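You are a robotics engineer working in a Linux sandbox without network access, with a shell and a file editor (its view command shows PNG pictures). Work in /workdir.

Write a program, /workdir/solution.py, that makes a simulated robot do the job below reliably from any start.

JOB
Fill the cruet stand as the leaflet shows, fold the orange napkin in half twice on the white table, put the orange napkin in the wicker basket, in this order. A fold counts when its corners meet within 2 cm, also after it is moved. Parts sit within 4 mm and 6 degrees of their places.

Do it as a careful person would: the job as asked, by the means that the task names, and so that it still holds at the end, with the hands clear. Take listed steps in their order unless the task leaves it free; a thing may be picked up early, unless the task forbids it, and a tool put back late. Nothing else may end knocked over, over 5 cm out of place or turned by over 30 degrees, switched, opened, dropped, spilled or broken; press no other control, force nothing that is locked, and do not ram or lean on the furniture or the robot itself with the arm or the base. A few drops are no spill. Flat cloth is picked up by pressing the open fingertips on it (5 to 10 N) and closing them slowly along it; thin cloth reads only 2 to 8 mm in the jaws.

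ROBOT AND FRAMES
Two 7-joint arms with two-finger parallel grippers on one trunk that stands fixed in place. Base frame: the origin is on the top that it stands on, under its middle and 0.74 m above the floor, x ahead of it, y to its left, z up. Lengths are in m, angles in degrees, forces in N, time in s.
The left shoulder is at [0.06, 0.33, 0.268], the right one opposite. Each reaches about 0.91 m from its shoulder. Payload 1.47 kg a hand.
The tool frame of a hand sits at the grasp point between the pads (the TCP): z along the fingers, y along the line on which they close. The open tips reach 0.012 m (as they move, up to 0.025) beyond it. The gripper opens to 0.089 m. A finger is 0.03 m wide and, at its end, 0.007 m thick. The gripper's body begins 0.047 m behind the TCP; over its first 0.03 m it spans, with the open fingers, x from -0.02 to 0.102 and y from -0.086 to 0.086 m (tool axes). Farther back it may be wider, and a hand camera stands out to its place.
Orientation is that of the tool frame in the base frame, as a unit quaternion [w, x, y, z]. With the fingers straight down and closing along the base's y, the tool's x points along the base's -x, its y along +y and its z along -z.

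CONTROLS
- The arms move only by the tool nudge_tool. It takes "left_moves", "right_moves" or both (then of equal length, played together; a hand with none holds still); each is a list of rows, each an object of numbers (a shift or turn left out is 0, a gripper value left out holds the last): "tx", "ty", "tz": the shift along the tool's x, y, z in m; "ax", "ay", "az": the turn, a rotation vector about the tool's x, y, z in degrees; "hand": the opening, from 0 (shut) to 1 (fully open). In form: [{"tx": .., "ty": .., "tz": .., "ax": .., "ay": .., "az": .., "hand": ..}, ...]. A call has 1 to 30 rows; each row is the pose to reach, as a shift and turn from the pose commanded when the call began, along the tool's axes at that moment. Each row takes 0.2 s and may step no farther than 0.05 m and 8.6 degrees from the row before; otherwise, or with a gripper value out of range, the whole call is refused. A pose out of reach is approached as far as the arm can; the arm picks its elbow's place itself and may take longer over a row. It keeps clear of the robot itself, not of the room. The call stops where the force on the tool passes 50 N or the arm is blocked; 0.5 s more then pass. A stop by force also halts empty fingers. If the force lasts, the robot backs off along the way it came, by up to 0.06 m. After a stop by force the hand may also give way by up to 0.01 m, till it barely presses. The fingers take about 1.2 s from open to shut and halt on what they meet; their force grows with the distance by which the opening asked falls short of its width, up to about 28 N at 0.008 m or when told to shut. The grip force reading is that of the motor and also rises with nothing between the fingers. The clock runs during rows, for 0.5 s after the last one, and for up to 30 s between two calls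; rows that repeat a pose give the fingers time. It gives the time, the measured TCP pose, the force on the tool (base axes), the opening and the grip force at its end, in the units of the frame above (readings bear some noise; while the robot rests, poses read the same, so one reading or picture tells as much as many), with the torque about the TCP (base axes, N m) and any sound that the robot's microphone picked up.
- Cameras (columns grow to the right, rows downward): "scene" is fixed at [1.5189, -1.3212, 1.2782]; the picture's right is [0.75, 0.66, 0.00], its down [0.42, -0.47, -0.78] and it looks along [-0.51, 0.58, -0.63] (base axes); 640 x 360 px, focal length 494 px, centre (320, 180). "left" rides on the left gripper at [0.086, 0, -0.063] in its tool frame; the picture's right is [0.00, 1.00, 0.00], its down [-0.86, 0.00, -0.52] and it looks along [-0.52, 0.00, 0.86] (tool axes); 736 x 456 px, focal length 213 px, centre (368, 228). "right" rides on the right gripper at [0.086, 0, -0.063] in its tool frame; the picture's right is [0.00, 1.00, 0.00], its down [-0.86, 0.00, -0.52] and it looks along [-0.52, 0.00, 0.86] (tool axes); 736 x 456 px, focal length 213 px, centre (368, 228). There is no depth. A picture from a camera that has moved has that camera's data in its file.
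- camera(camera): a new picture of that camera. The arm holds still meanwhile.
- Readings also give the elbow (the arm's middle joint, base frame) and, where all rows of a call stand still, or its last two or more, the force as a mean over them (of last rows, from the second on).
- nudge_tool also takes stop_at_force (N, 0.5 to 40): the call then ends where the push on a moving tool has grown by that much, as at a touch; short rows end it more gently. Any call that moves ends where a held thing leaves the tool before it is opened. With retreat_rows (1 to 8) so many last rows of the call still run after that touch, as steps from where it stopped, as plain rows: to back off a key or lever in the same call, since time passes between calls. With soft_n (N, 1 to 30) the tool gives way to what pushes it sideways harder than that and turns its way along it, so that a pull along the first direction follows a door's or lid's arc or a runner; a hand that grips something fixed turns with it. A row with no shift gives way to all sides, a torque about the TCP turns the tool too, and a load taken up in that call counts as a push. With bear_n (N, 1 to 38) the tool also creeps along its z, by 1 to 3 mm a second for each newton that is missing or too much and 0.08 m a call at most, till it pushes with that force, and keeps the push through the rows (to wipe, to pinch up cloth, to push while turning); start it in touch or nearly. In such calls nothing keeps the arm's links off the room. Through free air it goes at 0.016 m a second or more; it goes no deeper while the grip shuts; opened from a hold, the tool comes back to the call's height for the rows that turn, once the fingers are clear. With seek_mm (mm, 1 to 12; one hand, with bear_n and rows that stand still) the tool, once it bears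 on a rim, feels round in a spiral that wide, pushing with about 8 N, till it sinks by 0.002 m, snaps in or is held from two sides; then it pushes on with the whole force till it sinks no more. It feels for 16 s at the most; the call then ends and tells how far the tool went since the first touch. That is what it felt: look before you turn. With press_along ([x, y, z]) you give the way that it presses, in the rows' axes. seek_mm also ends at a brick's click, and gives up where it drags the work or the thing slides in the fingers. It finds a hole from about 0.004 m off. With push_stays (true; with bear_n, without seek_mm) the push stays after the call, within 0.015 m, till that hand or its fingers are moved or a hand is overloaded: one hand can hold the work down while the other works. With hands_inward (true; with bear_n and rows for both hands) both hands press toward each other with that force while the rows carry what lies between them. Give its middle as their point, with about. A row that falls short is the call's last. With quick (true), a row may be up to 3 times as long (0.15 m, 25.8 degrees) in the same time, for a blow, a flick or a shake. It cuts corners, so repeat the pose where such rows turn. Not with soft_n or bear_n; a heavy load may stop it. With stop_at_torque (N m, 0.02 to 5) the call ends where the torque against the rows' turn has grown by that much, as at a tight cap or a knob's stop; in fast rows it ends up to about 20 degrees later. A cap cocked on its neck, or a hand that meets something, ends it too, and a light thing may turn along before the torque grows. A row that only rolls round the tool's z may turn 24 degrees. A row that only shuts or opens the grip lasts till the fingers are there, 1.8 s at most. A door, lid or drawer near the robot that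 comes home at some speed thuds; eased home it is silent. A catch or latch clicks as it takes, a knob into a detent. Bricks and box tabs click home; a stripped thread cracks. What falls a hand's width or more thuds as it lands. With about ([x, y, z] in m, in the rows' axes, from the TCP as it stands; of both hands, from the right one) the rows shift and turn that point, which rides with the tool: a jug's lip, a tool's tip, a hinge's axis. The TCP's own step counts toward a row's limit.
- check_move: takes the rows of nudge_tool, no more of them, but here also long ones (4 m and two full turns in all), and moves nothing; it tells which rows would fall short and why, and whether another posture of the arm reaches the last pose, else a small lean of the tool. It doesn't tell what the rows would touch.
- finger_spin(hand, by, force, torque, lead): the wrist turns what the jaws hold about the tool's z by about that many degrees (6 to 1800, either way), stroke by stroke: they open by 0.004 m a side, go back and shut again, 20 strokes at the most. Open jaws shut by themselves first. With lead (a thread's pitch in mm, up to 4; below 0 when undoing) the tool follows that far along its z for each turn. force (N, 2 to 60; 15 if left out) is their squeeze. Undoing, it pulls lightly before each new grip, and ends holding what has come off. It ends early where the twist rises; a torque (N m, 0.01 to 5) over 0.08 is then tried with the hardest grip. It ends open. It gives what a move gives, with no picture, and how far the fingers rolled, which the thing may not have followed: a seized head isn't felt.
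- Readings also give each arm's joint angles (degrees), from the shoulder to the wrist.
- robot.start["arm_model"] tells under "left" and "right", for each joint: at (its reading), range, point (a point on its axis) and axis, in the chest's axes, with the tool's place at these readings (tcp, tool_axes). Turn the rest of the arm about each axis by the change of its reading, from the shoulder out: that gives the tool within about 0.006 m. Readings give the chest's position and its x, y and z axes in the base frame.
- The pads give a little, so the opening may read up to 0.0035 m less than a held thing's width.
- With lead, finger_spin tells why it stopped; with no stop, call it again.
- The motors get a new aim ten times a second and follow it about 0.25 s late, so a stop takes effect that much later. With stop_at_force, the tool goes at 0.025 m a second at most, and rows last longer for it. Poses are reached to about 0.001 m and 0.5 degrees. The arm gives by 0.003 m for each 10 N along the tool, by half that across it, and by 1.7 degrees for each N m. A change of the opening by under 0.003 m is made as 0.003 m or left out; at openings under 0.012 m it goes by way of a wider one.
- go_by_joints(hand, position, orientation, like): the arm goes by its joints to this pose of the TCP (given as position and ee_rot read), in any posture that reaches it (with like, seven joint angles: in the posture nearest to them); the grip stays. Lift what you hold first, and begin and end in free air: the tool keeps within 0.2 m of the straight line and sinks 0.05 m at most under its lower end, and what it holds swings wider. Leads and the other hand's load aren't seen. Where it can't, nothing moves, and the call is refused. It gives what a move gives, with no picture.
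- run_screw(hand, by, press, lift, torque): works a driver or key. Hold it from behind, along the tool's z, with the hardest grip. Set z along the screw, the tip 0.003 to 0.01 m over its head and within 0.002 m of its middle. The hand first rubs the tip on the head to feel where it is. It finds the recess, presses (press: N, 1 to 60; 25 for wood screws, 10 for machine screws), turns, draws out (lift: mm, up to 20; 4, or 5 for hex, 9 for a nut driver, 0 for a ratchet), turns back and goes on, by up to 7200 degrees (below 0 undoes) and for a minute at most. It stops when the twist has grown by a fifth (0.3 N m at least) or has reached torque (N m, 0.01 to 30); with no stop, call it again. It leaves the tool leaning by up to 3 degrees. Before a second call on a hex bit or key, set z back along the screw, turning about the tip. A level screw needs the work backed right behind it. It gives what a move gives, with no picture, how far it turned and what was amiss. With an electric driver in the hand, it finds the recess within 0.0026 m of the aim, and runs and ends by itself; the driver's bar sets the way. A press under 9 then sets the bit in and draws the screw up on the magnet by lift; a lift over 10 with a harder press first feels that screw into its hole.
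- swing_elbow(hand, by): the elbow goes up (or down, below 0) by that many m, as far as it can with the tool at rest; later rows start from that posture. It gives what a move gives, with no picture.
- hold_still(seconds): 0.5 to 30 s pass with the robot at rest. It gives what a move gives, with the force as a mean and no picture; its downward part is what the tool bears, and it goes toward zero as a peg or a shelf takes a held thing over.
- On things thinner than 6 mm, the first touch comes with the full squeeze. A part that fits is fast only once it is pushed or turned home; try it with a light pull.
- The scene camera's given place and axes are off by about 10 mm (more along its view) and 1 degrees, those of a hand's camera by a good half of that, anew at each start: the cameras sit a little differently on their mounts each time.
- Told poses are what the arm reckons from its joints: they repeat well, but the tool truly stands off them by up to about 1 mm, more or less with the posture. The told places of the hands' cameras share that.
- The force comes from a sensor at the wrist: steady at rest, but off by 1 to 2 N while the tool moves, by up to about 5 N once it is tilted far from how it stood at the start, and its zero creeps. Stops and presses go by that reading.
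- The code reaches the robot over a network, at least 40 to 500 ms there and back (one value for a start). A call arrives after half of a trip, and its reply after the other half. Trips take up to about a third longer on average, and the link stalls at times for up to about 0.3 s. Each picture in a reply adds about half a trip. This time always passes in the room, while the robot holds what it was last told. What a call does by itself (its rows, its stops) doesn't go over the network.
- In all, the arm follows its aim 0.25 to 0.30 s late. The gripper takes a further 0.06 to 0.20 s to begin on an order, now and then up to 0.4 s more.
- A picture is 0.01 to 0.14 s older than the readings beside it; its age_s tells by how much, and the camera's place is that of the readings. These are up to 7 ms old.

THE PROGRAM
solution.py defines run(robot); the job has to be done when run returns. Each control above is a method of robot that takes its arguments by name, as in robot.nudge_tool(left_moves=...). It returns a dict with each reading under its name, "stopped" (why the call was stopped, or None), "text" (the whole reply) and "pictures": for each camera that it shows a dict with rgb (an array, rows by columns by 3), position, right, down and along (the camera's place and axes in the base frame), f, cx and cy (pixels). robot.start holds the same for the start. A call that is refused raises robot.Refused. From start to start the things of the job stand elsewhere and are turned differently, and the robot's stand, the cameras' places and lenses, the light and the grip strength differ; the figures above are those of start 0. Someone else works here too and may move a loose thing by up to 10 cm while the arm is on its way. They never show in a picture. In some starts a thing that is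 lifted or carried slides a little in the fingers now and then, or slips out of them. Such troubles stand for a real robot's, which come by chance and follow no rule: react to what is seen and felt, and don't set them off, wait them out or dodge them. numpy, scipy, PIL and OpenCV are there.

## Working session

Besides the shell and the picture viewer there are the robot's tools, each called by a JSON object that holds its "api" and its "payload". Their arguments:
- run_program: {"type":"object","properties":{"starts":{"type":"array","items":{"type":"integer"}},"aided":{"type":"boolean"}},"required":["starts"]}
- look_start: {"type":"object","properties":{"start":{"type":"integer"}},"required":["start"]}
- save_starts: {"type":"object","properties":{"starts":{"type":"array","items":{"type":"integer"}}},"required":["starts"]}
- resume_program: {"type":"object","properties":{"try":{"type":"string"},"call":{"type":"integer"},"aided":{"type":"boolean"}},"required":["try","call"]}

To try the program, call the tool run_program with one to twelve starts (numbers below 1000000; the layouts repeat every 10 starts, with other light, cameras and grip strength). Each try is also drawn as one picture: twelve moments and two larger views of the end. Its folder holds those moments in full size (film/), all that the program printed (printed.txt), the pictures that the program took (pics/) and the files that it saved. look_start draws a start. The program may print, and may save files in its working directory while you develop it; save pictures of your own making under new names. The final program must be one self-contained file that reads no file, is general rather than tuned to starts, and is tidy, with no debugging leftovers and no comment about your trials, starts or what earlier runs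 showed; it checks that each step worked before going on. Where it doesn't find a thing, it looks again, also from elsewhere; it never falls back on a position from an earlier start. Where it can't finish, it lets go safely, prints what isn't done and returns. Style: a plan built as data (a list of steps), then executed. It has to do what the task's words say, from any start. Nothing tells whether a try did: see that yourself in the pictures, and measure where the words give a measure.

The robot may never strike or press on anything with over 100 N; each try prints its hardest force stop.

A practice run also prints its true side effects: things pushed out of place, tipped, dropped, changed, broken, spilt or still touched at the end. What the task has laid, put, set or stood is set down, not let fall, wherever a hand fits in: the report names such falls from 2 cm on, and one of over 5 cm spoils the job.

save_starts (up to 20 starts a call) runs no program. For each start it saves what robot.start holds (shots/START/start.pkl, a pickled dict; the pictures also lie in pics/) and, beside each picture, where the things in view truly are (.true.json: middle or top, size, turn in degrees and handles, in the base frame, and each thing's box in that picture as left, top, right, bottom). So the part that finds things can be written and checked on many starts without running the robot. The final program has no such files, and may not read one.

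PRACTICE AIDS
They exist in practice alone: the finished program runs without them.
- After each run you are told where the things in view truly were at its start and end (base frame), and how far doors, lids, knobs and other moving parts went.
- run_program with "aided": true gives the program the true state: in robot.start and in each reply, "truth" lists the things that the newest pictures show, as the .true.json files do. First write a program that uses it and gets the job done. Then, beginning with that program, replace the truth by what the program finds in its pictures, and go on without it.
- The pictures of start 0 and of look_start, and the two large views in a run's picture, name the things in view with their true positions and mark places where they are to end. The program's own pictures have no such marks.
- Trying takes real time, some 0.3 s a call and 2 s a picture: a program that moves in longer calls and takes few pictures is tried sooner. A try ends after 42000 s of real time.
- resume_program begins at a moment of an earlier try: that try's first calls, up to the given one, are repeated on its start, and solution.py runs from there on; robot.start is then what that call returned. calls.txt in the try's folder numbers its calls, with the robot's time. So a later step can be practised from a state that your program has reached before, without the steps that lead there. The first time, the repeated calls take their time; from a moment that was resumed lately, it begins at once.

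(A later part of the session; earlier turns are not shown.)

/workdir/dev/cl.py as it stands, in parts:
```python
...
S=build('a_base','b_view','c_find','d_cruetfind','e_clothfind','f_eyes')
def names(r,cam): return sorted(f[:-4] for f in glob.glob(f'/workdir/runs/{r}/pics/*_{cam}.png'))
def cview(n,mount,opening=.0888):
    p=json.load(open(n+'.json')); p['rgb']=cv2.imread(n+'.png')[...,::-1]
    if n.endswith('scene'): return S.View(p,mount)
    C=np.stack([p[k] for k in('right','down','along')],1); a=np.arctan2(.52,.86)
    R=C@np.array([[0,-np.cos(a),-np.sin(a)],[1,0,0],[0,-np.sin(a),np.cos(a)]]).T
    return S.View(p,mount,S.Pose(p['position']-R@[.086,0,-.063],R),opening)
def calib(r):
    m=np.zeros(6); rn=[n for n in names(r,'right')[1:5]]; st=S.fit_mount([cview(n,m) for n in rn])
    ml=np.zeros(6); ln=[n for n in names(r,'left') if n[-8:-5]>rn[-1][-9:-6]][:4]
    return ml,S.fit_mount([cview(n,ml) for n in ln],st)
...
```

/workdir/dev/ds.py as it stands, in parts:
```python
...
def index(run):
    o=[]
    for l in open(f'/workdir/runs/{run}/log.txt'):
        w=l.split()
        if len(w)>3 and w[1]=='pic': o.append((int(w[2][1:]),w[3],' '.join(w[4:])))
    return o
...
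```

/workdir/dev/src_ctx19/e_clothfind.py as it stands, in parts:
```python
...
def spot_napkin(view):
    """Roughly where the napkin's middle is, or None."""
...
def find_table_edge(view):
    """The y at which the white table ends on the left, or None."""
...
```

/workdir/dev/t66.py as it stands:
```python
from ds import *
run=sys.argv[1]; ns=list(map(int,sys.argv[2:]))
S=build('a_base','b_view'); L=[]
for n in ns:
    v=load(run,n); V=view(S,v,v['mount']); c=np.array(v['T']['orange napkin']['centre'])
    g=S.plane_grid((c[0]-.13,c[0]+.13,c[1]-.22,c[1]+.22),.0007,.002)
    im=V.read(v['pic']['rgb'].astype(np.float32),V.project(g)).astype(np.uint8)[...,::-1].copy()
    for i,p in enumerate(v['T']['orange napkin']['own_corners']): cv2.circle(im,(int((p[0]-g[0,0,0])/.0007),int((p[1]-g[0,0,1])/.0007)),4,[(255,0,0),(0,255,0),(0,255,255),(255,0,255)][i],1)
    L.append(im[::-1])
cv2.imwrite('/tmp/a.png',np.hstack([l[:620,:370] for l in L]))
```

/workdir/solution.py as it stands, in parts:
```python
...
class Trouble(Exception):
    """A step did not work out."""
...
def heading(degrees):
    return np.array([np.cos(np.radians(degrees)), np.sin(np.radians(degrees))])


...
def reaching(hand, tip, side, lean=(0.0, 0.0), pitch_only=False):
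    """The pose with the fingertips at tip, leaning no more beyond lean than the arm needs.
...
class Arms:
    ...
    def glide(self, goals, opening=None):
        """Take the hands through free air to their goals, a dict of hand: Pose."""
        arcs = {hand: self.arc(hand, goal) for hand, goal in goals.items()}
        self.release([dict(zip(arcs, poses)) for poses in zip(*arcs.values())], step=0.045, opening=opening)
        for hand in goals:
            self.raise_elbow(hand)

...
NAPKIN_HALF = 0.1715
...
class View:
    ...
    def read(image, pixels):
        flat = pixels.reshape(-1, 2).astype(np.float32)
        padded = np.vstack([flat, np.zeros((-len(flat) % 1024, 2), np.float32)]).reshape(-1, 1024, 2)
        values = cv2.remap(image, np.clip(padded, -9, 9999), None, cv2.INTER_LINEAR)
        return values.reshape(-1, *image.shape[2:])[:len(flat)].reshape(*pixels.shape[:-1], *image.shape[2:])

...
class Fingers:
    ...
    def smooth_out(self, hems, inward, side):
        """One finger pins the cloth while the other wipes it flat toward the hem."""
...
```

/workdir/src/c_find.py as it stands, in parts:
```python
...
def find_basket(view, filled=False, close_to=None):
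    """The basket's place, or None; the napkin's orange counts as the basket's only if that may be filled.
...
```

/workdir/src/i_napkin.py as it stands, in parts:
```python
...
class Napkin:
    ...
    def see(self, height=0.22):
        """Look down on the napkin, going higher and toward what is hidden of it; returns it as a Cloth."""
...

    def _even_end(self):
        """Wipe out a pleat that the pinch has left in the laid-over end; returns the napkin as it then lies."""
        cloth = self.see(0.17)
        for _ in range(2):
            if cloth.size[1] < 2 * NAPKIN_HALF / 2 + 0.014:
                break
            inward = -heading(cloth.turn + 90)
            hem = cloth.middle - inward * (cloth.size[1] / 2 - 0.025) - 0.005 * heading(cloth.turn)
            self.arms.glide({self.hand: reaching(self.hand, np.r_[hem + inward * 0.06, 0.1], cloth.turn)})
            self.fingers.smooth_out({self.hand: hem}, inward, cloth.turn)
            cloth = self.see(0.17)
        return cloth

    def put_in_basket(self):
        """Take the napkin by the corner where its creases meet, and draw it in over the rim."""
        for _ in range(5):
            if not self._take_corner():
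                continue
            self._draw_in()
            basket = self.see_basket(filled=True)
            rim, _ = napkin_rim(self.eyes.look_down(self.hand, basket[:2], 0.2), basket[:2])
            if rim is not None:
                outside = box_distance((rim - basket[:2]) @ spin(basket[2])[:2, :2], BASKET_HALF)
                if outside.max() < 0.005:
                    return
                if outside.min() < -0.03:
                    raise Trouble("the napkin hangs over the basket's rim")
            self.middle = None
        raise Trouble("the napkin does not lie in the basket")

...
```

{"api": "resume_program", "payload": {"try": "091_start98", "call": 271, "aided": true}}

```text
start 98: the program ran to its end; ended at 717 s after 76 calls; force stops 0; side effects: none; picture: runs/092_start98/film.png
truly, at the start (base frame, m): cruet stand middle [0.472, -0.242, 0.082], turned 89.0 degrees; table oil bottle middle [0.676, -0.435, 0.068], turned 96.0 degrees; green sauce bottle middle [0.765, -0.425, 0.068], turned 96.0 degrees; table vinegar bottle middle [0.586, -0.445, 0.068], turned 96.0 degrees; table salt shaker middle [0.649, -0.514, 0.037], turned 96.0 degrees; table pepper shaker middle [0.788, -0.498, 0.037], turned 96.0 degrees; table paprika shaker middle [0.58, -0.521, 0.037], turned 96.0 degrees; toothpick holder middle [0.719, -0.506, 0.037], turned 96.0 degrees; orange napkin middle [0.638, 0.286, 0.0], its own corners [[0.808, 0.102, 0.001], [0.818, 0.445, 0.001], [0.477, 0.463, 0.001], [0.466, 0.119, 0.001]], 100% lying open; white table top [0.39, -0.125, 0.0], turned 90.0 degrees; wicker basket inside top [0.697, -0.11, 0.004], turned 100.0 degrees; cruet leaflet middle [0.269, -0.472, 0.133], turned 95.0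 degrees; wicker basket middle [0.697, -0.11, 0.019], turned 100.0 degrees
truly, at the end (base frame, m): cruet stand middle [0.472, -0.243, 0.082], turned 88.0 degrees; table oil bottle middle [0.447, -0.313, 0.078], turned 103.0 degrees; green sauce bottle middle [0.448, -0.242, 0.078], turned 101.0 degrees; table vinegar bottle middle [0.45, -0.17, 0.078], turned 107.0 degrees; table salt shaker middle [0.511, -0.328, 0.047], turned 113.0 degrees; table pepper shaker middle [0.513, -0.271, 0.047], turned 105.0 degrees; table paprika shaker middle [0.514, -0.216, 0.047], turned 115.0 degrees; toothpick holder middle [0.516, -0.159, 0.047], turned 110.0 degrees; orange napkin middle [0.693, -0.125, 0.009], its own corners [[0.757, -0.032, 0.008], [0.771, -0.048, 0.005], [0.773, -0.042, 0.007], [0.741, -0.015, 0.005]], 28% lying open; white table top [0.39, -0.125, 0.0], turned 90.0 degrees; wicker basket inside top [0.697, -0.11, 0.004], turned 100.0 degrees; wicker basket middle [0.697, -0.11, 0.019], turned 100.0 degrees; cruet leaflet middle [0.269, -0.472, 0.133], turned 95.0 degrees; brown cruet tray middle [0.679, -0.468, 0.006], turned 96.0 degrees
truly, parts that move: burger press plunger slides from 0 (shut) to 85 (open) mm: -0 at the start, -0 to -0 on the way, -0 at the end; salad spinner basket turns from 0 (shut) to 360 (open) degrees: -0 at the start, -0 to -0 on the way, -0 at the end; salad spinner lid turns from 0 (shut) to 105 (open) degrees: -0 at the start, -0 to -0 on the way, -0 at the end; salad spinner crank turns from 0 (shut) to 360 (open) degrees: -0 at the start, -0 to -0 on the way, -0 at the end
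PLEAT (-12,20) (8,-12) (2,-9) MAX 37 z 32 | PLEAT (-12,21) (8,-12) (2,-9) MAX 38 z 33 | EVEN x2 (-12,21) (8,-12) (2,-9) MAX 38 z 33 | o 8.0  BASKET (-16,17) (16,-10) (14,-16) MAX 44 z 33 |
```

```bash
cd /workdir; grep " pic " runs/092_start98/log.txt | head -8; cd dev; python t66.py 092_start98 2 3 4
```

```text
1 pic v000 left 
2 pic v001 scene 
4 pic v002 left _even_end/see/look_down
14 pic v003 left _even_end/see/look_down
24 pic v004 left _even_end/see/look_down
27 pic v005 left put_in_basket/_take_corner/see_basket/look_down
29 pic v006 left put_in_basket/_take_corner/see/look_down
39 pic v007 left put_in_basket/_take_corner/bring/see/look_down
```

View /tmp/a.png

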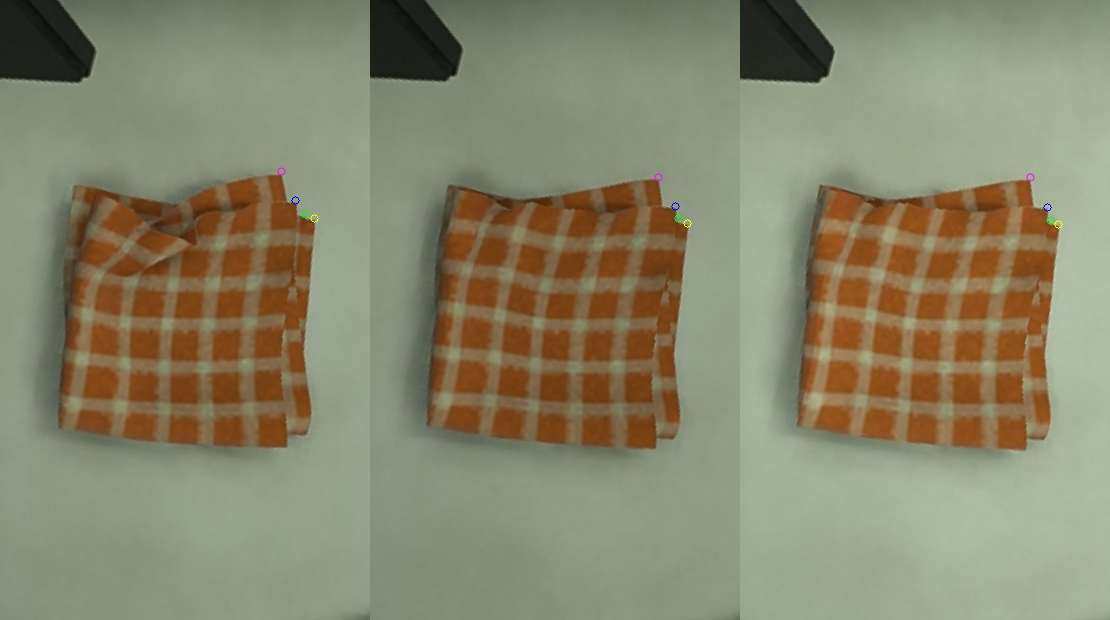

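```bash
cd /workdir; grep "## see" runs/092_start98/log.txt | cut -c1-60 | head -4; python - <<'E'
def sub(f,a,b):
    s=open(f).read(); assert s.count(a)==1,(f,a,s.count(a)); open(f,'w').write(s.replace(a,b))
f='src/i_napkin.py'
s=open(f).read()
a=s.index('    def _even_end'); b=s.index('    def put_in_basket')
s=s[:a]+'''    def _even_end(self):
        """Check that the ends meet, after wiping out a pleat that keeps them apart; returns the napkin."""
        cloth = self.see(0.17)
        if cloth.size[1] > NAPKIN_HALF + 0.014:
            inward = heading(cloth.turn - 90)
            hem = cloth.middle - inward * (cloth.size[1] / 2 - 0.025)
            self.arms.glide({self.hand: reaching(self.hand, np.r_[hem + inward * 0.06, 0.1], cloth.turn)})
            self.fingers.smooth_out({self.hand: hem}, inward, cloth.turn)
            cloth = self.see(0.17)
        if cloth.size[1] > NAPKIN_HALF + 0.018:
            raise Trouble("the napkin's corners do not meet")
        return cloth

'''+s[b:]
open(f,'w').write(s)
E
dev/build.sh dev/hooks2.py; (cd dev; timeout 300 python mock30.py 5 2>&1 | tail -3 | cut -c1-400)
dev/build.sh; awk 'length>120' solution.py; grep -n "open(\|print(\|pickle\|truth" solution.py; wc -l solution.py; cp solution.py dev/sol_093.py
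```

```text
## see [0.44 0.23] -0.9 [0.176 0.19 ] ['(-174,-152)', '(-147
## see [0.441 0.232] -2.2 [0.177 0.188] ['(-177,-147)', '(-1
## see [0.441 0.234] -2.3 [0.177 0.188] ['(-177,-147)', '(-1
## see [0.442 0.234] -2.6 [0.176 0.188] ['(-177,-146)', '(-1
5 206 59 385 3s OK o 4.0 4.0  o 4.0  o 4.0 {'slides': [[0.389, 0.278, -27.324], [0.44, 0.295, 0.0], [0.665, 0.282, 48.0]]}
1792:            print(f"The {hand} hand could not be taken clear: {trouble}")
1802:            print(f"Could not {step.what}: {trouble}")
1803:            print("Not done: " + "; ".join(later.what for later in plan[number:]))
1806:        print("The stand is filled, and the napkin lies folded in the basket.")
1807 solution.py
```

```bash
cd /workdir; python - <<'E'
def sub(f,a,b):
    s=open(f).read(); assert s.count(a)==1,(f,a,s.count(a)); open(f,'w').write(s.replace(a,b))
f='src/i_napkin.py'
sub(f,'''        cloth = self.see(0.17)
        if cloth.size[1] > NAPKIN_HALF + 0.014:''','''        cloth, longest = self.see(0.17), NAPKIN_HALF + 0.015
        if cloth.size[1] > longest:''')
sub(f,'if cloth.size[1] > NAPKIN_HALF + 0.018:','if cloth.size[1] > longest:')
E
dev/build.sh; cp solution.py dev/sol_093.py; sed -n '/def _even_end/,/return cloth/p' solution.py
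```

```text
    def _even_end(self):
        """Check that the ends meet, after wiping out a pleat that keeps them apart; returns the napkin."""
        cloth, longest = self.see(0.17), NAPKIN_HALF + 0.015
        if cloth.size[1] > longest:
            inward = heading(cloth.turn - 90)
            hem = cloth.middle - inward * (cloth.size[1] / 2 - 0.025)
            self.arms.glide({self.hand: reaching(self.hand, np.r_[hem + inward * 0.06, 0.1], cloth.turn)})
            self.fingers.smooth_out({self.hand: hem}, inward, cloth.turn)
            cloth = self.see(0.17)
        if cloth.size[1] > longest:
            raise Trouble("the napkin's corners do not meet")
        return cloth
```

{"api": "run_program", "payload": {"starts": [110,111,112,113,114,115,116,117,118,119]}}

```text
start 110: the program ran to its end; ended at 520 s after 282 calls; force stops 0; side effects: none; picture: runs/093_start110/film.png
truly, at the start (base frame, m): cruet stand middle [0.485, -0.145, 0.082], turned 90.0 degrees; table oil bottle middle [0.676, -0.338, 0.068], turned 81.0 degrees; green sauce bottle middle [0.765, -0.353, 0.068], turned 81.0 degrees; table vinegar bottle middle [0.587, -0.323, 0.068], turned 81.0 degrees; table salt shaker middle [0.629, -0.406, 0.037], turned 81.0 degrees; table pepper shaker middle [0.767, -0.429, 0.037], turned 81.0 degrees; table paprika shaker middle [0.56, -0.394, 0.037], turned 81.0 degrees; toothpick holder middle [0.698, -0.418, 0.037], turned 81.0 degrees; orange napkin middle [0.663, 0.375, 0.0], its own corners [[0.838, 0.196, 0.001], [0.839, 0.54, 0.001], [0.497, 0.547, 0.001], [0.496, 0.203, 0.001]], 100% lying open; white table top [0.39, -0.025, 0.0], turned 90.0 degrees; wicker basket inside top [0.7, 0.006, 0.004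], turned 94.0 degrees; cruet leaflet middle [0.229, -0.368, 0.133], turned 86.0 degrees
truly, at the end (base frame, m): cruet stand middle [0.486, -0.145, 0.082], turned 90.0 degrees; table oil bottle middle [0.462, -0.217, 0.078], turned 82.0 degrees; green sauce bottle middle [0.462, -0.145, 0.078], turned 82.0 degrees; table vinegar bottle middle [0.461, -0.072, 0.078], turned 80.0 degrees; table salt shaker middle [0.529, -0.229, 0.047], turned 88.0 degrees; table pepper shaker middle [0.528, -0.172, 0.047], turned 88.0 degrees; table paprika shaker middle [0.527, -0.117, 0.047], turned 88.0 degrees; toothpick holder middle [0.528, -0.061, 0.047], turned 88.0 degrees; orange napkin middle [0.686, 0.0, 0.009], its own corners [[0.756, 0.087, 0.007], [0.752, 0.086, 0.005], [0.761, 0.088, 0.005], [0.752, 0.099, 0.006]], 27% lying open; white table top [0.39, -0.025, 0.0], turned 90.0 degrees; wicker basket inside top [0.7, 0.006, 0.004], turned 94.0 degrees; wicker basket middle [0.7, 0.006, 0.019], turned 94.0 degrees; cruet leaflet middle [0.229, -0.368, 0.133], turned 86.0 degrees; brown cruet tray middle [0.671, -0.37, 0.006], turned 81.0 degrees
truly, parts that move: burger press plunger slides from 0 (shut) to 85 (open) mm: -0 at the start, -0 to -0 on the way, -0 at the end; take-away box inner wall turns from 90 (shut) to 0 (open) degrees: 0 at the start, 0 to 0 on the way, 0 at the end; salad spinner basket turns from 0 (shut) to 360 (open) degrees: -0 at the start, -0 to -0 on the way, -0 at the end; salad spinner lid turns from 0 (shut) to 105 (open) degrees: -0 at the start, -0 to -0 on the way, -0 at the end; salad spinner crank turns from 0 (shut) to 360 (open) degrees: -0 at the start, -0 to -0 on the way, -0 at the end
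The stand is filled, and the napkin lies folded in the basket.

start 111: the program ran to its end; ended at 597 s after 315 calls; force stops 0; side effects: none; picture: runs/093_start111/film.png
truly, at the start (base frame, m): cruet stand middle [0.485, -0.045, 0.082], turned 90.0 degrees; table oil bottle middle [0.684, -0.261, 0.068], turned 88.0 degrees; green sauce bottle middle [0.774, -0.265, 0.068], turned 88.0 degrees; table vinegar bottle middle [0.594, -0.257, 0.068], turned 88.0 degrees; table salt shaker middle [0.646, -0.334, 0.037], turned 88.0 degrees; table pepper shaker middle [0.786, -0.34, 0.037], turned 88.0 degrees; table paprika shaker middle [0.576, -0.331, 0.037], turned 88.0 degrees; toothpick holder middle [0.716, -0.337, 0.037], turned 88.0 degrees; orange napkin middle [0.612, 0.437, 0.0], its own corners [[0.8, 0.272, 0.001], [0.774, 0.615, 0.001], [0.433, 0.595, 0.001], [0.459, 0.253, 0.001]], 100% lying open; white table top [0.39, 0.075, 0.0], turned 90.0 degrees; wicker basket inside top [0.693, 0.088, 0.004], turned 91.0 degrees; cruet leaflet middle [0.27, -0.297, 0.133], turned 90.0 degrees
truly, at the end (base frame, m): cruet stand middle [0.485, -0.045, 0.082], turned 90.0 degrees; table oil bottle middle [0.461, -0.118, 0.078], turned 81.0 degrees; green sauce bottle middle [0.461, -0.045, 0.078], turned 82.0 degrees; table vinegar bottle middle [0.461, 0.027, 0.078], turned 81.0 degrees; table salt shaker middle [0.528, -0.129, 0.047], turned 86.0 degrees; table pepper shaker middle [0.528, -0.074, 0.047], turned 78.0 degrees; table paprika shaker middle [0.527, -0.017, 0.047], turned 88.0 degrees; toothpick holder middle [0.526, 0.039, 0.047], turned 89.0 degrees; orange napkin middle [0.67, 0.082, 0.008], its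 own corners [[0.732, 0.177, 0.007], [0.727, 0.176, 0.005], [0.734, 0.177, 0.006], [0.732, 0.181, 0.006]], 27% lying open; white table top [0.39, 0.075, 0.0], turned 90.0 degrees; wicker basket inside top [0.693, 0.088, 0.004], turned 91.0 degrees; wicker basket middle [0.693, 0.088, 0.019], turned 91.0 degrees; cruet leaflet middle [0.27, -0.297, 0.133], turned 90.0 degrees; brown cruet tray middle [0.682, -0.294, 0.006], turned 88.0 degrees
truly, parts that move: burger press plunger slides from 0 (shut) to 85 (open) mm: -0 at the start, -0 to -0 on the way, -0 at the end; salad spinner lid turns from 0 (shut) to 105 (open) degrees: -0 at the start, -0 to -0 on the way, -0 at the end; salad spinner basket turns from 0 (shut) to 360 (open) degrees: -0 at the start, -0 to -0 on the way, -0 at the end
The stand is filled, and the napkin lies folded in the basket.

start 112: the program ran to its end; ended at 551 s after 330 calls; force stops 0; side effects: none; picture: runs/093_start112/film.png
truly, at the start (base frame, m): cruet stand middle [0.485, -0.249, 0.082], turned 91.0 degrees; table oil bottle middle [0.639, -0.441, 0.068], turned 93.0 degrees; green sauce bottle middle [0.729, -0.436, 0.068], turned 93.0 degrees; table vinegar bottle middle [0.549, -0.446, 0.068], turned 93.0 degrees; table salt shaker middle [0.608, -0.518, 0.037], turned 93.0 degrees; table pepper shaker middle [0.748, -0.51, 0.037], turned 93.0 degrees; table paprika shaker middle [0.538, -0.521, 0.037], turned 93.0 degrees; toothpick holder middle [0.678, -0.514, 0.037], turned 93.0 degrees; orange napkin middle [0.619, 0.246, 0.0], its own corners [[0.805, 0.078, 0.001], [0.784, 0.421, 0.001], [0.442, 0.407, 0.001], [0.463, 0.064, 0.001]], 100% lying open; white table top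 [0.39, -0.125, 0.0], turned 90.0 degrees; wicker basket inside top [0.699, -0.117, 0.004], turned 88.0 degrees; cruet leaflet middle [0.239, -0.46, 0.133], turned 93.0 degrees
truly, at the end (base frame, m): cruet stand middle [0.486, -0.25, 0.082], turned 90.0 degrees; table oil bottle middle [0.462, -0.322, 0.078], turned 104.0 degrees; green sauce bottle middle [0.462, -0.249, 0.078], turned 102.0 degrees; table vinegar bottle middle [0.462, -0.178, 0.078], turned 106.0 degrees; table salt shaker middle [0.528, -0.334, 0.047], turned 112.0 degrees; table pepper shaker middle [0.528, -0.278, 0.047], turned 108.0 degrees; table paprika shaker middle [0.528, -0.221, 0.047], turned 116.0 degrees; toothpick holder middle [0.527, -0.166, 0.047], turned 111.0 degrees; orange napkin middle [0.696, -0.131, 0.008], its own corners [[0.789, -0.061, 0.007], [0.779, -0.057, 0.005], [0.784, -0.057, 0.006], [0.778, -0.054, 0.007]], 26% lying open; white table top [0.39, -0.125, 0.0], turned 90.0 degrees; wicker basket inside top [0.699, -0.117, 0.004], turned 88.0 degrees; wicker basket middle [0.699, -0.117, 0.019], turned 88.0 degrees; brown cruet tray middle [0.641, -0.474, 0.006], turned 93.0 degrees; cruet leaflet middle [0.239, -0.46, 0.133], turned 92.0 degrees
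truly, parts that move: burger press plunger slides from 0 (shut) to 85 (open) mm: -0 at the start, -0 to -0 on the way, -0 at the end; salad spinner basket turns from 0 (shut) to 360 (open) degrees: -0 at the start, -0 to -0 on the way, -0 at the end; salad spinner lid turns from 0 (shut) to 105 (open) degrees: -0 at the start, -0 to -0 on the way, -0 at the end; salad spinner crank turns from 0 (shut) to 360 (open) degrees: -0 at the start, -0 to -0 on the way, -0 at the end
The stand is filled, and the napkin lies folded in the basket.

start 113: the program ran to its end; ended at 309 s after 174 calls; force stops 1, the hardest at 85 N; side effects: none; picture: runs/093_start113/film.png
truly, at the start (base frame, m): cruet stand middle [0.466, 0.052, 0.082], turned 91.0 degrees; table oil bottle middle [0.665, -0.168, 0.068], turned 87.0 degrees; green sauce bottle middle [0.755, -0.174, 0.068], turned 87.0 degrees; table vinegar bottle middle [0.575, -0.163, 0.068], turned 87.0 degrees; table salt shaker middle [0.626, -0.241, 0.037], turned 87.0 degrees; table pepper shaker middle [0.766, -0.249, 0.037], turned 87.0 degrees; table paprika shaker middle [0.556, -0.237, 0.037], turned 87.0 degrees; toothpick holder middle [0.696, -0.245, 0.037], turned 87.0 degrees; orange napkin middle [0.645, 0.561, 0.0], its own corners [[0.838, 0.402, 0.001], [0.802, 0.743, 0.001], [0.461, 0.714, 0.001], [0.497, 0.372, 0.001]], 100% lying open; white table top [0.39, 0.175, 0.0], turned 90.0 degrees; wicker basket inside top [0.71, 0.126, 0.004], turned 93.0 degrees; cruet leaflet middle [0.258, -0.163, 0.133], turned 97.0 degrees
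truly, at the end (base frame, m): cruet stand middle [0.446, -0.23, 0.082], turned 109.0 degrees; table oil bottle middle [0.447, -0.305, 0.078], turned 91.0 degrees; green sauce bottle middle [0.423, -0.237, 0.078], turned 93.0 degrees; table vinegar bottle middle [0.4, -0.161, 0.081], turned 80.0 degrees; table salt shaker middle [0.513, -0.295, 0.047], turned 97.0 degrees; table pepper shaker middle [0.495, -0.242, 0.047], turned 100.0 degrees; table paprika shaker middle [0.477, -0.19, 0.047], turned 95.0 degrees; toothpick holder middle [0.459, -0.136, 0.047], turned 99.0 degrees; orange napkin middle [0.354, -0.101, 0.018], its own corners [[0.449, -0.11, 0.001], [0.515, -0.068, 0.001], [0.269, 0.074, 0.011], [0.277, -0.115, 0.008]], 36% lying open; white table top [0.39, 0.175, 0.0], turned 90.0 degrees; wicker basket inside top [0.71, 0.126, 0.004], turned 93.0 degrees; cruet leaflet middle [0.211, -0.193, 0.133], turned 101.0 degrees; brown cruet tray middle [0.7, -0.301, 0.006], turned 125.0 degrees
truly, parts that move: burger press plunger slides from 0 (shut) to 85 (open) mm: -0 at the start, -0 to -0 on the way, -0 at the end
Could not fold the napkin in half: stopped in row 4 (left hand): the force on the tool passed its limit at 85 N (the readings are from after the stop); the commanded pose is now the measured one
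Not done: fold the napkin in half; fold the napkin in half again; put the napkin in the basket

start 114: the program ran to its end; ended at 454 s after 267 calls; force stops 0; side effects: none; picture: runs/093_start114/film.png
truly, at the start (base frame, m): cruet stand middle [0.485, 0.005, 0.082], turned 90.0 degrees; table oil bottle middle [0.636, -0.18, 0.068], turned 98.0 degrees; green sauce bottle middle [0.725, -0.168, 0.068], turned 98.0 degrees; table vinegar bottle middle [0.547, -0.192, 0.068], turned 98.0 degrees; table salt shaker middle [0.611, -0.259, 0.037], turned 98.0 degrees; table pepper shaker middle [0.75, -0.241, 0.037], turned 98.0 degrees; table paprika shaker middle [0.542, -0.268, 0.037], turned 98.0 degrees; toothpick holder middle [0.68, -0.25, 0.037], turned 98.0 degrees; orange napkin middle [0.647, 0.527, 0.0], its own corners [[0.813, 0.34, 0.001], [0.83, 0.683, 0.001], [0.489, 0.707, 0.001], [0.472, 0.364, 0.001]], 100% lying open; white table top [0.39, 0.125, 0.0], turned 90.0 degrees; wicker basket inside top [0.699, 0.159, 0.004], turned 95.0 degrees; wicker basket middle [0.699, 0.159, 0.019], turned 95.0 degrees
truly, at the end (base frame, m): cruet stand middle [0.485, 0.005, 0.082], turned 90.0 degrees; table oil bottle middle [0.462, -0.067, 0.078], turned 83.0 degrees; green sauce bottle middle [0.462, 0.005, 0.078], turned 84.0 degrees; table vinegar bottle middle [0.461, 0.078, 0.078], turned 83.0 degrees; table salt shaker middle [0.528, -0.079, 0.047], turned 90.0 degrees; table pepper shaker middle [0.528, -0.022, 0.047], turned 90.0 degrees; table paprika shaker middle [0.526, 0.034, 0.047], turned 91.0 degrees; toothpick holder middle [0.528, 0.09, 0.047], turned 90.0 degrees; orange napkin middle [0.701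, 0.146, 0.008], its own corners [[0.782, 0.221, 0.008], [0.778, 0.229, 0.005], [0.784, 0.23, 0.006], [0.776, 0.23, 0.007]], 27% lying open; white table top [0.39, 0.125, 0.0], turned 90.0 degrees; wicker basket inside top [0.699, 0.159, 0.004], turned 95.0 degrees; wicker basket middle [0.699, 0.159, 0.019], turned 95.0 degrees; cruet leaflet middle [0.252, -0.215, 0.133], turned 87.0 degrees; brown cruet tray middle [0.64, -0.213, 0.006], turned 98.0 degrees
truly, parts that move: burger press plunger slides from 0 (shut) to 85 (open) mm: -0 at the start, -0 to -0 on the way, -0 at the end; salad spinner lid turns from 0 (shut) to 105 (open) degrees: -0 at the start, -0 to -0 on the way, -0 at the end
The stand is filled, and the napkin lies folded in the basket.

start 115: the program ran to its end; ended at 513 s after 275 calls; force stops 0; side effects: none; picture: runs/093_start115/film.png
truly, at the start (base frame, m): cruet stand middle [0.485, -0.095, 0.082], turned 90.0 degrees; table oil bottle middle [0.651, -0.292, 0.068], turned 80.0 degrees; green sauce bottle middle [0.739, -0.307, 0.068], turned 80.0 degrees; table vinegar bottle middle [0.562, -0.276, 0.068], turned 80.0 degrees; table salt shaker middle [0.603, -0.36, 0.037], turned 80.0 degrees; table pepper shaker middle [0.741, -0.384, 0.037], turned 80.0 degrees; table paprika shaker middle [0.534, -0.348, 0.037], turned 80.0 degrees; toothpick holder middle [0.672, -0.372, 0.037], turned 80.0 degrees; orange napkin middle [0.665, 0.389, 0.0], its own corners [[0.834, 0.204, 0.001], [0.846, 0.547, 0.001], [0.505, 0.567, 0.001], [0.492, 0.223, 0.001]], 100% lying open; white table top [0.39, 0.025, 0.0], turned 90.0 degrees; wicker basket inside top [0.706, -0.007, 0.004], turned 98.0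 degrees; cruet leaflet middle [0.249, -0.325, 0.133], turned 100.0 degrees
truly, at the end (base frame, m): cruet stand middle [0.486, -0.094, 0.082], turned 90.0 degrees; table oil bottle middle [0.461, -0.166, 0.078], turned 77.0 degrees; green sauce bottle middle [0.461, -0.095, 0.078], turned 80.0 degrees; table vinegar bottle middle [0.462, -0.022, 0.078], turned 74.0 degrees; table salt shaker middle [0.528, -0.178, 0.047], turned 82.0 degrees; table pepper shaker middle [0.527, -0.122, 0.047], turned 83.0 degrees; table paprika shaker middle [0.527, -0.067, 0.047], turned 82.0 degrees; toothpick holder middle [0.528, -0.01, 0.047], turned 82.0 degrees; orange napkin middle [0.687, -0.006, 0.009], its own corners [[0.738, 0.084, 0.007], [0.735, 0.099, 0.005], [0.74, 0.1, 0.006], [0.727, 0.101, 0.007]], 27% lying open; white table top [0.39, 0.025, 0.0], turned 90.0 degrees; wicker basket inside top [0.706, -0.007, 0.004], turned 98.0 degrees; wicker basket middle [0.706, -0.007, 0.019], turned 98.0 degrees; cruet leaflet middle [0.249, -0.325, 0.133], turned 100.0 degrees; brown cruet tray middle [0.645, -0.325, 0.006], turned 80.0 degrees
truly, parts that move: burger press plunger slides from 0 (shut) to 85 (open) mm: -0 at the start, -0 to -0 on the way, -0 at the end; salad spinner basket turns from 0 (shut) to 360 (open) degrees: -0 at the start, -0 to -0 on the way, -0 at the end; salad spinner lid turns from 0 (shut) to 105 (open) degrees: -0 at the start, -0 to -0 on the way, -0 at the end; salad spinner crank turns from 0 (shut) to 360 (open) degrees: -0 at the start, -0 to -0 on the way, -0 at the end
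The stand is filled, and the napkin lies folded in the basket.

start 116: the program ran to its end; ended at 492 s after 273 calls; force stops 0; side effects: none; picture: runs/093_start116/film.png
truly, at the start (base frame, m): cruet stand middle [0.485, -0.145, 0.082], turned 90.0 degrees; table oil bottle middle [0.662, -0.338, 0.068], turned 80.0 degrees; green sauce bottle middle [0.751, -0.353, 0.068], turned 80.0 degrees; table vinegar bottle middle [0.573, -0.323, 0.068], turned 80.0 degrees; table salt shaker middle [0.615, -0.406, 0.037], turned 80.0 degrees; table pepper shaker middle [0.753, -0.429, 0.037], turned 80.0 degrees; table paprika shaker middle [0.546, -0.394, 0.037], turned 80.0 degrees; toothpick holder middle [0.684, -0.418, 0.037], turned 80.0 degrees; orange napkin middle [0.582, 0.348, 0.0], its own corners [[0.793, 0.213, 0.001], [0.716, 0.548, 0.001], [0.381, 0.478, 0.001], [0.458, 0.143, 0.001]], 100% lying open; white table top [0.39, -0.025, 0.0], turned 90.0 degrees; wicker basket inside top [0.693, -0.042, 0.004], turned 92.0 degrees; cruet leaflet middle [0.254, -0.394, 0.133], turned 90.0 degrees
truly, at the end (base frame, m): cruet stand middle [0.485, -0.145, 0.082], turned 90.0 degrees; table oil bottle middle [0.461, -0.217, 0.078], turned 81.0 degrees; green sauce bottle middle [0.461, -0.144, 0.078], turned 82.0 degrees; table vinegar bottle middle [0.461, -0.072, 0.078], turned 80.0 degrees; table salt shaker middle [0.527, -0.228, 0.047], turned 88.0 degrees; table pepper shaker middle [0.526, -0.173, 0.047], turned 90.0 degrees; table paprika shaker middle [0.526, -0.116, 0.047], turned 88.0 degrees; toothpick holder middle [0.528, -0.06, 0.047], turned 88.0 degrees; orange napkin middle [0.679, -0.056, 0.008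], its own corners [[0.753, 0.024, 0.007], [0.756, 0.031, 0.005], [0.76, 0.029, 0.006], [0.749, 0.029, 0.007]], 26% lying open; white table top [0.39, -0.025, 0.0], turned 90.0 degrees; wicker basket inside top [0.693, -0.042, 0.004], turned 92.0 degrees; wicker basket middle [0.693, -0.042, 0.019], turned 92.0 degrees; cruet leaflet middle [0.254, -0.394, 0.133], turned 90.0 degrees; brown cruet tray middle [0.656, -0.37, 0.006], turned 80.0 degrees
truly, parts that move: burger press plunger slides from 0 (shut) to 85 (open) mm: -0 at the start, -0 to -0 on the way, -0 at the end; salad spinner basket turns from 0 (shut) to 360 (open) degrees: -0 at the start, -0 to -0 on the way, -0 at the end; salad spinner lid turns from 0 (shut) to 105 (open) degrees: -0 at the start, -0 to -0 on the way, -0 at the end
The stand is filled, and the napkin lies folded in the basket.

start 117: the program ran to its end; ended at 461 s after 279 calls; force stops 0; side effects: none; picture: runs/093_start117/film.png
truly, at the start (base frame, m): cruet stand middle [0.485, -0.145, 0.082], turned 90.0 degrees; table oil bottle middle [0.654, -0.334, 0.068], turned 94.0 degrees; green sauce bottle middle [0.744, -0.328, 0.068], turned 94.0 degrees; table vinegar bottle middle [0.565, -0.341, 0.068], turned 94.0 degrees; table salt shaker middle [0.625, -0.412, 0.037], turned 94.0 degrees; table pepper shaker middle [0.764, -0.402, 0.037], turned 94.0 degrees; table paprika shaker middle [0.555, -0.416, 0.037], turned 94.0 degrees; toothpick holder middle [0.694, -0.407, 0.037], turned 94.0 degrees; orange napkin middle [0.653, 0.349, 0.0], its own corners [[0.836, 0.179, 0.001], [0.821, 0.522, 0.001], [0.479, 0.513, 0.001], [0.494, 0.17, 0.001]], 100% lying open; white table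 top [0.39, -0.025, 0.0], turned 90.0 degrees; wicker basket inside top [0.694, -0.009, 0.004], turned 88.0 degrees; cruet leaflet middle [0.227, -0.361, 0.133], turned 92.0 degrees
truly, at the end (base frame, m): cruet stand middle [0.486, -0.145, 0.082], turned 90.0 degrees; table oil bottle middle [0.462, -0.218, 0.078], turned 95.0 degrees; green sauce bottle middle [0.461, -0.144, 0.078], turned 94.0 degrees; table vinegar bottle middle [0.462, -0.074, 0.078], turned 96.0 degrees; table salt shaker middle [0.528, -0.23, 0.047], turned 102.0 degrees; table pepper shaker middle [0.528, -0.172, 0.047], turned 99.0 degrees; table paprika shaker middle [0.527, -0.118, 0.047], turned 104.0 degrees; toothpick holder middle [0.528, -0.061, 0.047], turned 100.0 degrees; orange napkin middle [0.682, -0.024, 0.009], its own corners [[0.77, 0.046, 0.007], [0.766, 0.057, 0.005], [0.77, 0.047, 0.006], [0.764, 0.048, 0.007]], 27% lying open; white table top [0.39, -0.025, 0.0], turned 90.0 degrees; wicker basket inside top [0.694, -0.009, 0.004], turned 88.0 degrees; wicker basket middle [0.694, -0.009, 0.019], turned 88.0 degrees; brown cruet tray middle [0.657, -0.367, 0.006], turned 94.0 degrees; cruet leaflet middle [0.227, -0.361, 0.133], turned 92.0 degrees
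truly, parts that move: burger press plunger slides from 0 (shut) to 85 (open) mm: -0 at the start, -0 to -0 on the way, -0 at the end; salad spinner basket turns from 0 (shut) to 360 (open) degrees: -0 at the start, -0 to -0 on the way, -0 at the end; salad spinner lid turns from 0 (shut) to 105 (open) degrees: -0 at the start, -0 to -0 on the way, -0 at the end
The stand is filled, and the napkin lies folded in the basket.

start 118: the program ran to its end; ended at 548 s after 306 calls; force stops 0; side effects: none; picture: runs/093_start118/film.png
truly, at the start (base frame, m): cruet stand middle [0.472, -0.242, 0.082], turned 89.0 degrees; table oil bottle middle [0.676, -0.435, 0.068], turned 96.0 degrees; green sauce bottle middle [0.765, -0.425, 0.068], turned 96.0 degrees; table vinegar bottle middle [0.586, -0.445, 0.068], turned 96.0 degrees; table salt shaker middle [0.649, -0.514, 0.037], turned 96.0 degrees; table pepper shaker middle [0.788, -0.498, 0.037], turned 96.0 degrees; table paprika shaker middle [0.58, -0.521, 0.037], turned 96.0 degrees; toothpick holder middle [0.719, -0.506, 0.037], turned 96.0 degrees; orange napkin middle [0.638, 0.286, 0.0], its own corners [[0.808, 0.102, 0.001], [0.818, 0.445, 0.001], [0.477, 0.463, 0.001], [0.466, 0.119, 0.001]], 100% lying open; white table top [0.39, -0.125, 0.0], turned 90.0 degrees; wicker basket inside top [0.697, -0.11, 0.004], turned 100.0 degrees; cruet leaflet middle [0.269, -0.472, 0.133], turned 95.0 degrees
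truly, at the end (base frame, m): cruet stand middle [0.472, -0.242, 0.082], turned 89.0 degrees; table oil bottle middle [0.446, -0.313, 0.078], turned 103.0 degrees; green sauce bottle middle [0.448, -0.242, 0.078], turned 102.0 degrees; table vinegar bottle middle [0.45, -0.169, 0.078], turned 107.0 degrees; table salt shaker middle [0.512, -0.327, 0.047], turned 113.0 degrees; table pepper shaker middle [0.513, -0.272, 0.047], turned 104.0 degrees; table paprika shaker middle [0.516, -0.216, 0.047], turned 115.0 degrees; toothpick holder middle [0.517, -0.159, 0.047], turned 117.0 degrees; orange napkin middle [0.683, -0.114, 0.008], its own corners [[0.744, -0.013, 0.005], [0.732, -0.014, 0.005], [0.737, -0.015, 0.005], [0.728, -0.009, 0.006]], 27% lying open; white table top [0.39, -0.125, 0.0], turned 90.0 degrees; wicker basket inside top [0.697, -0.11, 0.004], turned 100.0 degrees; wicker basket middle [0.697, -0.11, 0.019], turned 100.0 degrees; cruet leaflet middle [0.269, -0.472, 0.133], turned 95.0 degrees; brown cruet tray middle [0.679, -0.468, 0.006], turned 96.0 degrees
truly, parts that move: burger press plunger slides from 0 (shut) to 85 (open) mm: -0 at the start, -0 to -0 on the way, -0 at the end; salad spinner basket turns from 0 (shut) to 360 (open) degrees: -0 at the start, -0 to -0 on the way, -0 at the end; salad spinner lid turns from 0 (shut) to 105 (open) degrees: -0 at the start, -0 to -0 on the way, -0 at the end; salad spinner crank turns from 0 (shut) to 360 (open) degrees: -0 at the start, -0 to -0 on the way, -0 at the end
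The stand is filled, and the napkin lies folded in the basket.

start 119: the program ran to its end; ended at 555 s after 298 calls; force stops 0; side effects: none; picture: runs/093_start119/film.png
truly, at the start (base frame, m): cruet stand middle [0.464, -0.236, 0.082], turned 92.0 degrees; table oil bottle middle [0.669, -0.44, 0.068], turned 94.0 degrees; green sauce bottle middle [0.758, -0.433, 0.068], turned 94.0 degrees; table vinegar bottle middle [0.579, -0.447, 0.068], turned 94.0 degrees; table salt shaker middle [0.639, -0.517, 0.037], turned 94.0 degrees; table pepper shaker middle [0.779, -0.507, 0.037], turned 94.0 degrees; table paprika shaker middle [0.569, -0.522, 0.037], turned 94.0 degrees; toothpick holder middle [0.709, -0.512, 0.037], turned 94.0 degrees; orange napkin middle [0.611, 0.243, 0.0], its own corners [[0.772, 0.051, 0.001], [0.799, 0.394, 0.001], [0.458, 0.427, 0.001], [0.432, 0.084, 0.001]], 100% lying open; white table top [0.39, -0.125, 0.0], turned 90.0 degrees; wicker basket inside top [0.706, -0.089, 0.004], turned 88.0 degrees; cruet leaflet middle [0.261, -0.465, 0.133], turned 93.0 degrees; brown cruet tray middle [0.671, -0.473, 0.006], turned 94.0 degrees
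truly, at the end (base frame, m): cruet stand middle [0.465, -0.236, 0.082], turned 91.0 degrees; table oil bottle middle [0.443, -0.308, 0.078], turned 105.0 degrees; green sauce bottle middle [0.442, -0.236, 0.078], turned 103.0 degrees; table vinegar bottle middle [0.439, -0.164, 0.078], turned 108.0 degrees; table salt shaker middle [0.508, -0.319, 0.047], turned 116.0 degrees; table pepper shaker middle [0.508, -0.263, 0.047], turned 100.0 degrees; table paprika shaker middle [0.507, -0.207, 0.047], turned 117.0 degrees; toothpick holder middle [0.506, -0.152, 0.047], turned 112.0 degrees; orange napkin middle [0.687, -0.13, 0.01], its own corners [[0.764, -0.045, 0.007], [0.758, -0.046, 0.005], [0.763, -0.046, 0.005], [0.762, -0.046, 0.006]], 24% lying open; wicker basket inside top [0.704, -0.092, 0.004], turned 88.0 degrees; wicker basket middle [0.704, -0.092, 0.019], turned 88.0 degrees; cruet leaflet middle [0.261, -0.465, 0.133], turned 93.0 degrees; brown cruet tray middle [0.671, -0.473, 0.006], turned 94.0 degrees
truly, parts that move: burger press plunger slides from 0 (shut) to 85 (open) mm: -0 at the start, -0 to -0 on the way, -0 at the end; salad spinner basket turns from 0 (shut) to 360 (open) degrees: -0 at the start, -0 to -0 on the way, -0 at the end; salad spinner lid turns from 0 (shut) to 105 (open) degrees: -0 at the start, -0 to -0 on the way, -0 at the end
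The stand is filled, and the napkin lies folded in the basket.
```

```bash
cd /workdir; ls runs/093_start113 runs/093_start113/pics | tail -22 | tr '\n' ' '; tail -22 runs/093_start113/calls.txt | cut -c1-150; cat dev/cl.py
```

```text
162_right.json 162_right.png 166_right.json 166_right.png 169_right.json 169_right.png 174_right.json 174_right.png 181_right.json 181_right.png 184_left.json 184_left.png 185_scene.json 185_scene.png 187_left.json 187_left.png 188_left.json 188_left.png 190_left.json 190_left.png 202_left.json 202_left.png 153 273.3 s nudge_tool
154 273.4 s camera
155 273.8 s camera
156 276.2 s nudge_tool
157 276.4 s camera
158 276.7 s camera
159 279.1 s nudge_tool
160 279.2 s camera
161 282.4 s nudge_tool
162 283.8 s nudge_tool
163 285.3 s nudge_tool
164 286.8 s nudge_tool
165 291.4 s nudge_tool
166 294.5 s nudge_tool
167 297.5 s nudge_tool
168 299.2 s nudge_tool
169 300.6 s nudge_tool
170 302.9 s nudge_tool
171 303.0 s camera
172 305.7 s nudge_tool
173 307.2 s nudge_tool
174 308.9 s nudge_tool
# helpers for CLEAN runs: pictures from pics/
import glob,json,sys,cv2,numpy as np
from ds import build
S=build('a_base','b_view','c_find','d_cruetfind','e_clothfind','f_eyes')
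def names(r,cam): return sorted(f[:-4] for f in glob.glob(f'/workdir/runs/{r}/pics/*_{cam}.png'))
def cview(n,mount,opening=.0888):
    p=json.load(open(n+'.json')); p['rgb']=cv2.imread(n+'.png')[...,::-1]
    if n.endswith('scene'): return S.View(p,mount)
    C=np.stack([p[k] for k in('right','down','along')],1); a=np.arctan2(.52,.86)
    R=C@np.array([[0,-np.cos(a),-np.sin(a)],[1,0,0],[0,-np.sin(a),np.cos(a)]]).T
    return S.View(p,mount,S.Pose(p['position']-R@[.086,0,-.063],R),opening)
def calib(r):
    m=np.zeros(6); rn=[n for n in names(r,'right')[1:5]]; st=S.fit_mount([cview(n,m) for n in rn])
    ml=np.zeros(6); ln=[n for n in names(r,'left') if n[-8:-5]>rn[-1][-9:-6]][:4]
    return ml,S.fit_mount([cview(n,ml) for n in ln],st)
if __name__=='__main__':
    for r in sys.argv[1:]:
        m,st=calib(r); print(r,f'mount={(1000*m).round(1).tolist()},stand={st.round(4).tolist()}')
```

```bash
cd /workdir/dev; cat > t68.py <<'E'
from cl import *
r='093_start113'; m,st=calib(r); print(m.round(4),st)
L=[]
for n in names(r,'left')[-5:]:
    V=cview(n,m); print(n[-8:],V.told[0].round(2),S.find_table_edge(V),S.find_basket(V),S.spot_napkin(V))
    L.append(cv2.resize(cv2.imread(n+'.png'),(490,304),interpolation=cv2.INTER_AREA))
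L.append(cv2.resize(cv2.imread(names(r,'scene')[-1]+'.png'),(490,304)))
cv2.imwrite('/tmp/a.png',np.vstack([np.hstack(L[:3]),np.hstack(L[3:])]))
E
python t68.py
```

```text
[ 0.0022 -0.0006  0.0023 -0.0057 -0.002   0.0018] [0.46592427 0.0516813  0.59058803]
184_left [0.58 0.47 0.37] 0.7750000000000006 None [0.58036273 0.56360018]
187_left [0.68 0.2  0.36] 0.7780000000000006 [0.7095056  0.12892849 3.00660038] [0.6629907  0.57474319]
188_left [0.68 0.2  0.36] 0.7780000000000006 [0.70946465 0.12805018 2.90111615] [0.66284544 0.57483968]
190_left [0.68 0.58 0.4 ] 0.7750000000000006 None [0.64338457 0.56246913]
202_left [ 0.36 -0.16  0.38] None [0.71084404 0.12535197 2.86380126] [ 0.36084936 -0.08050998]
```

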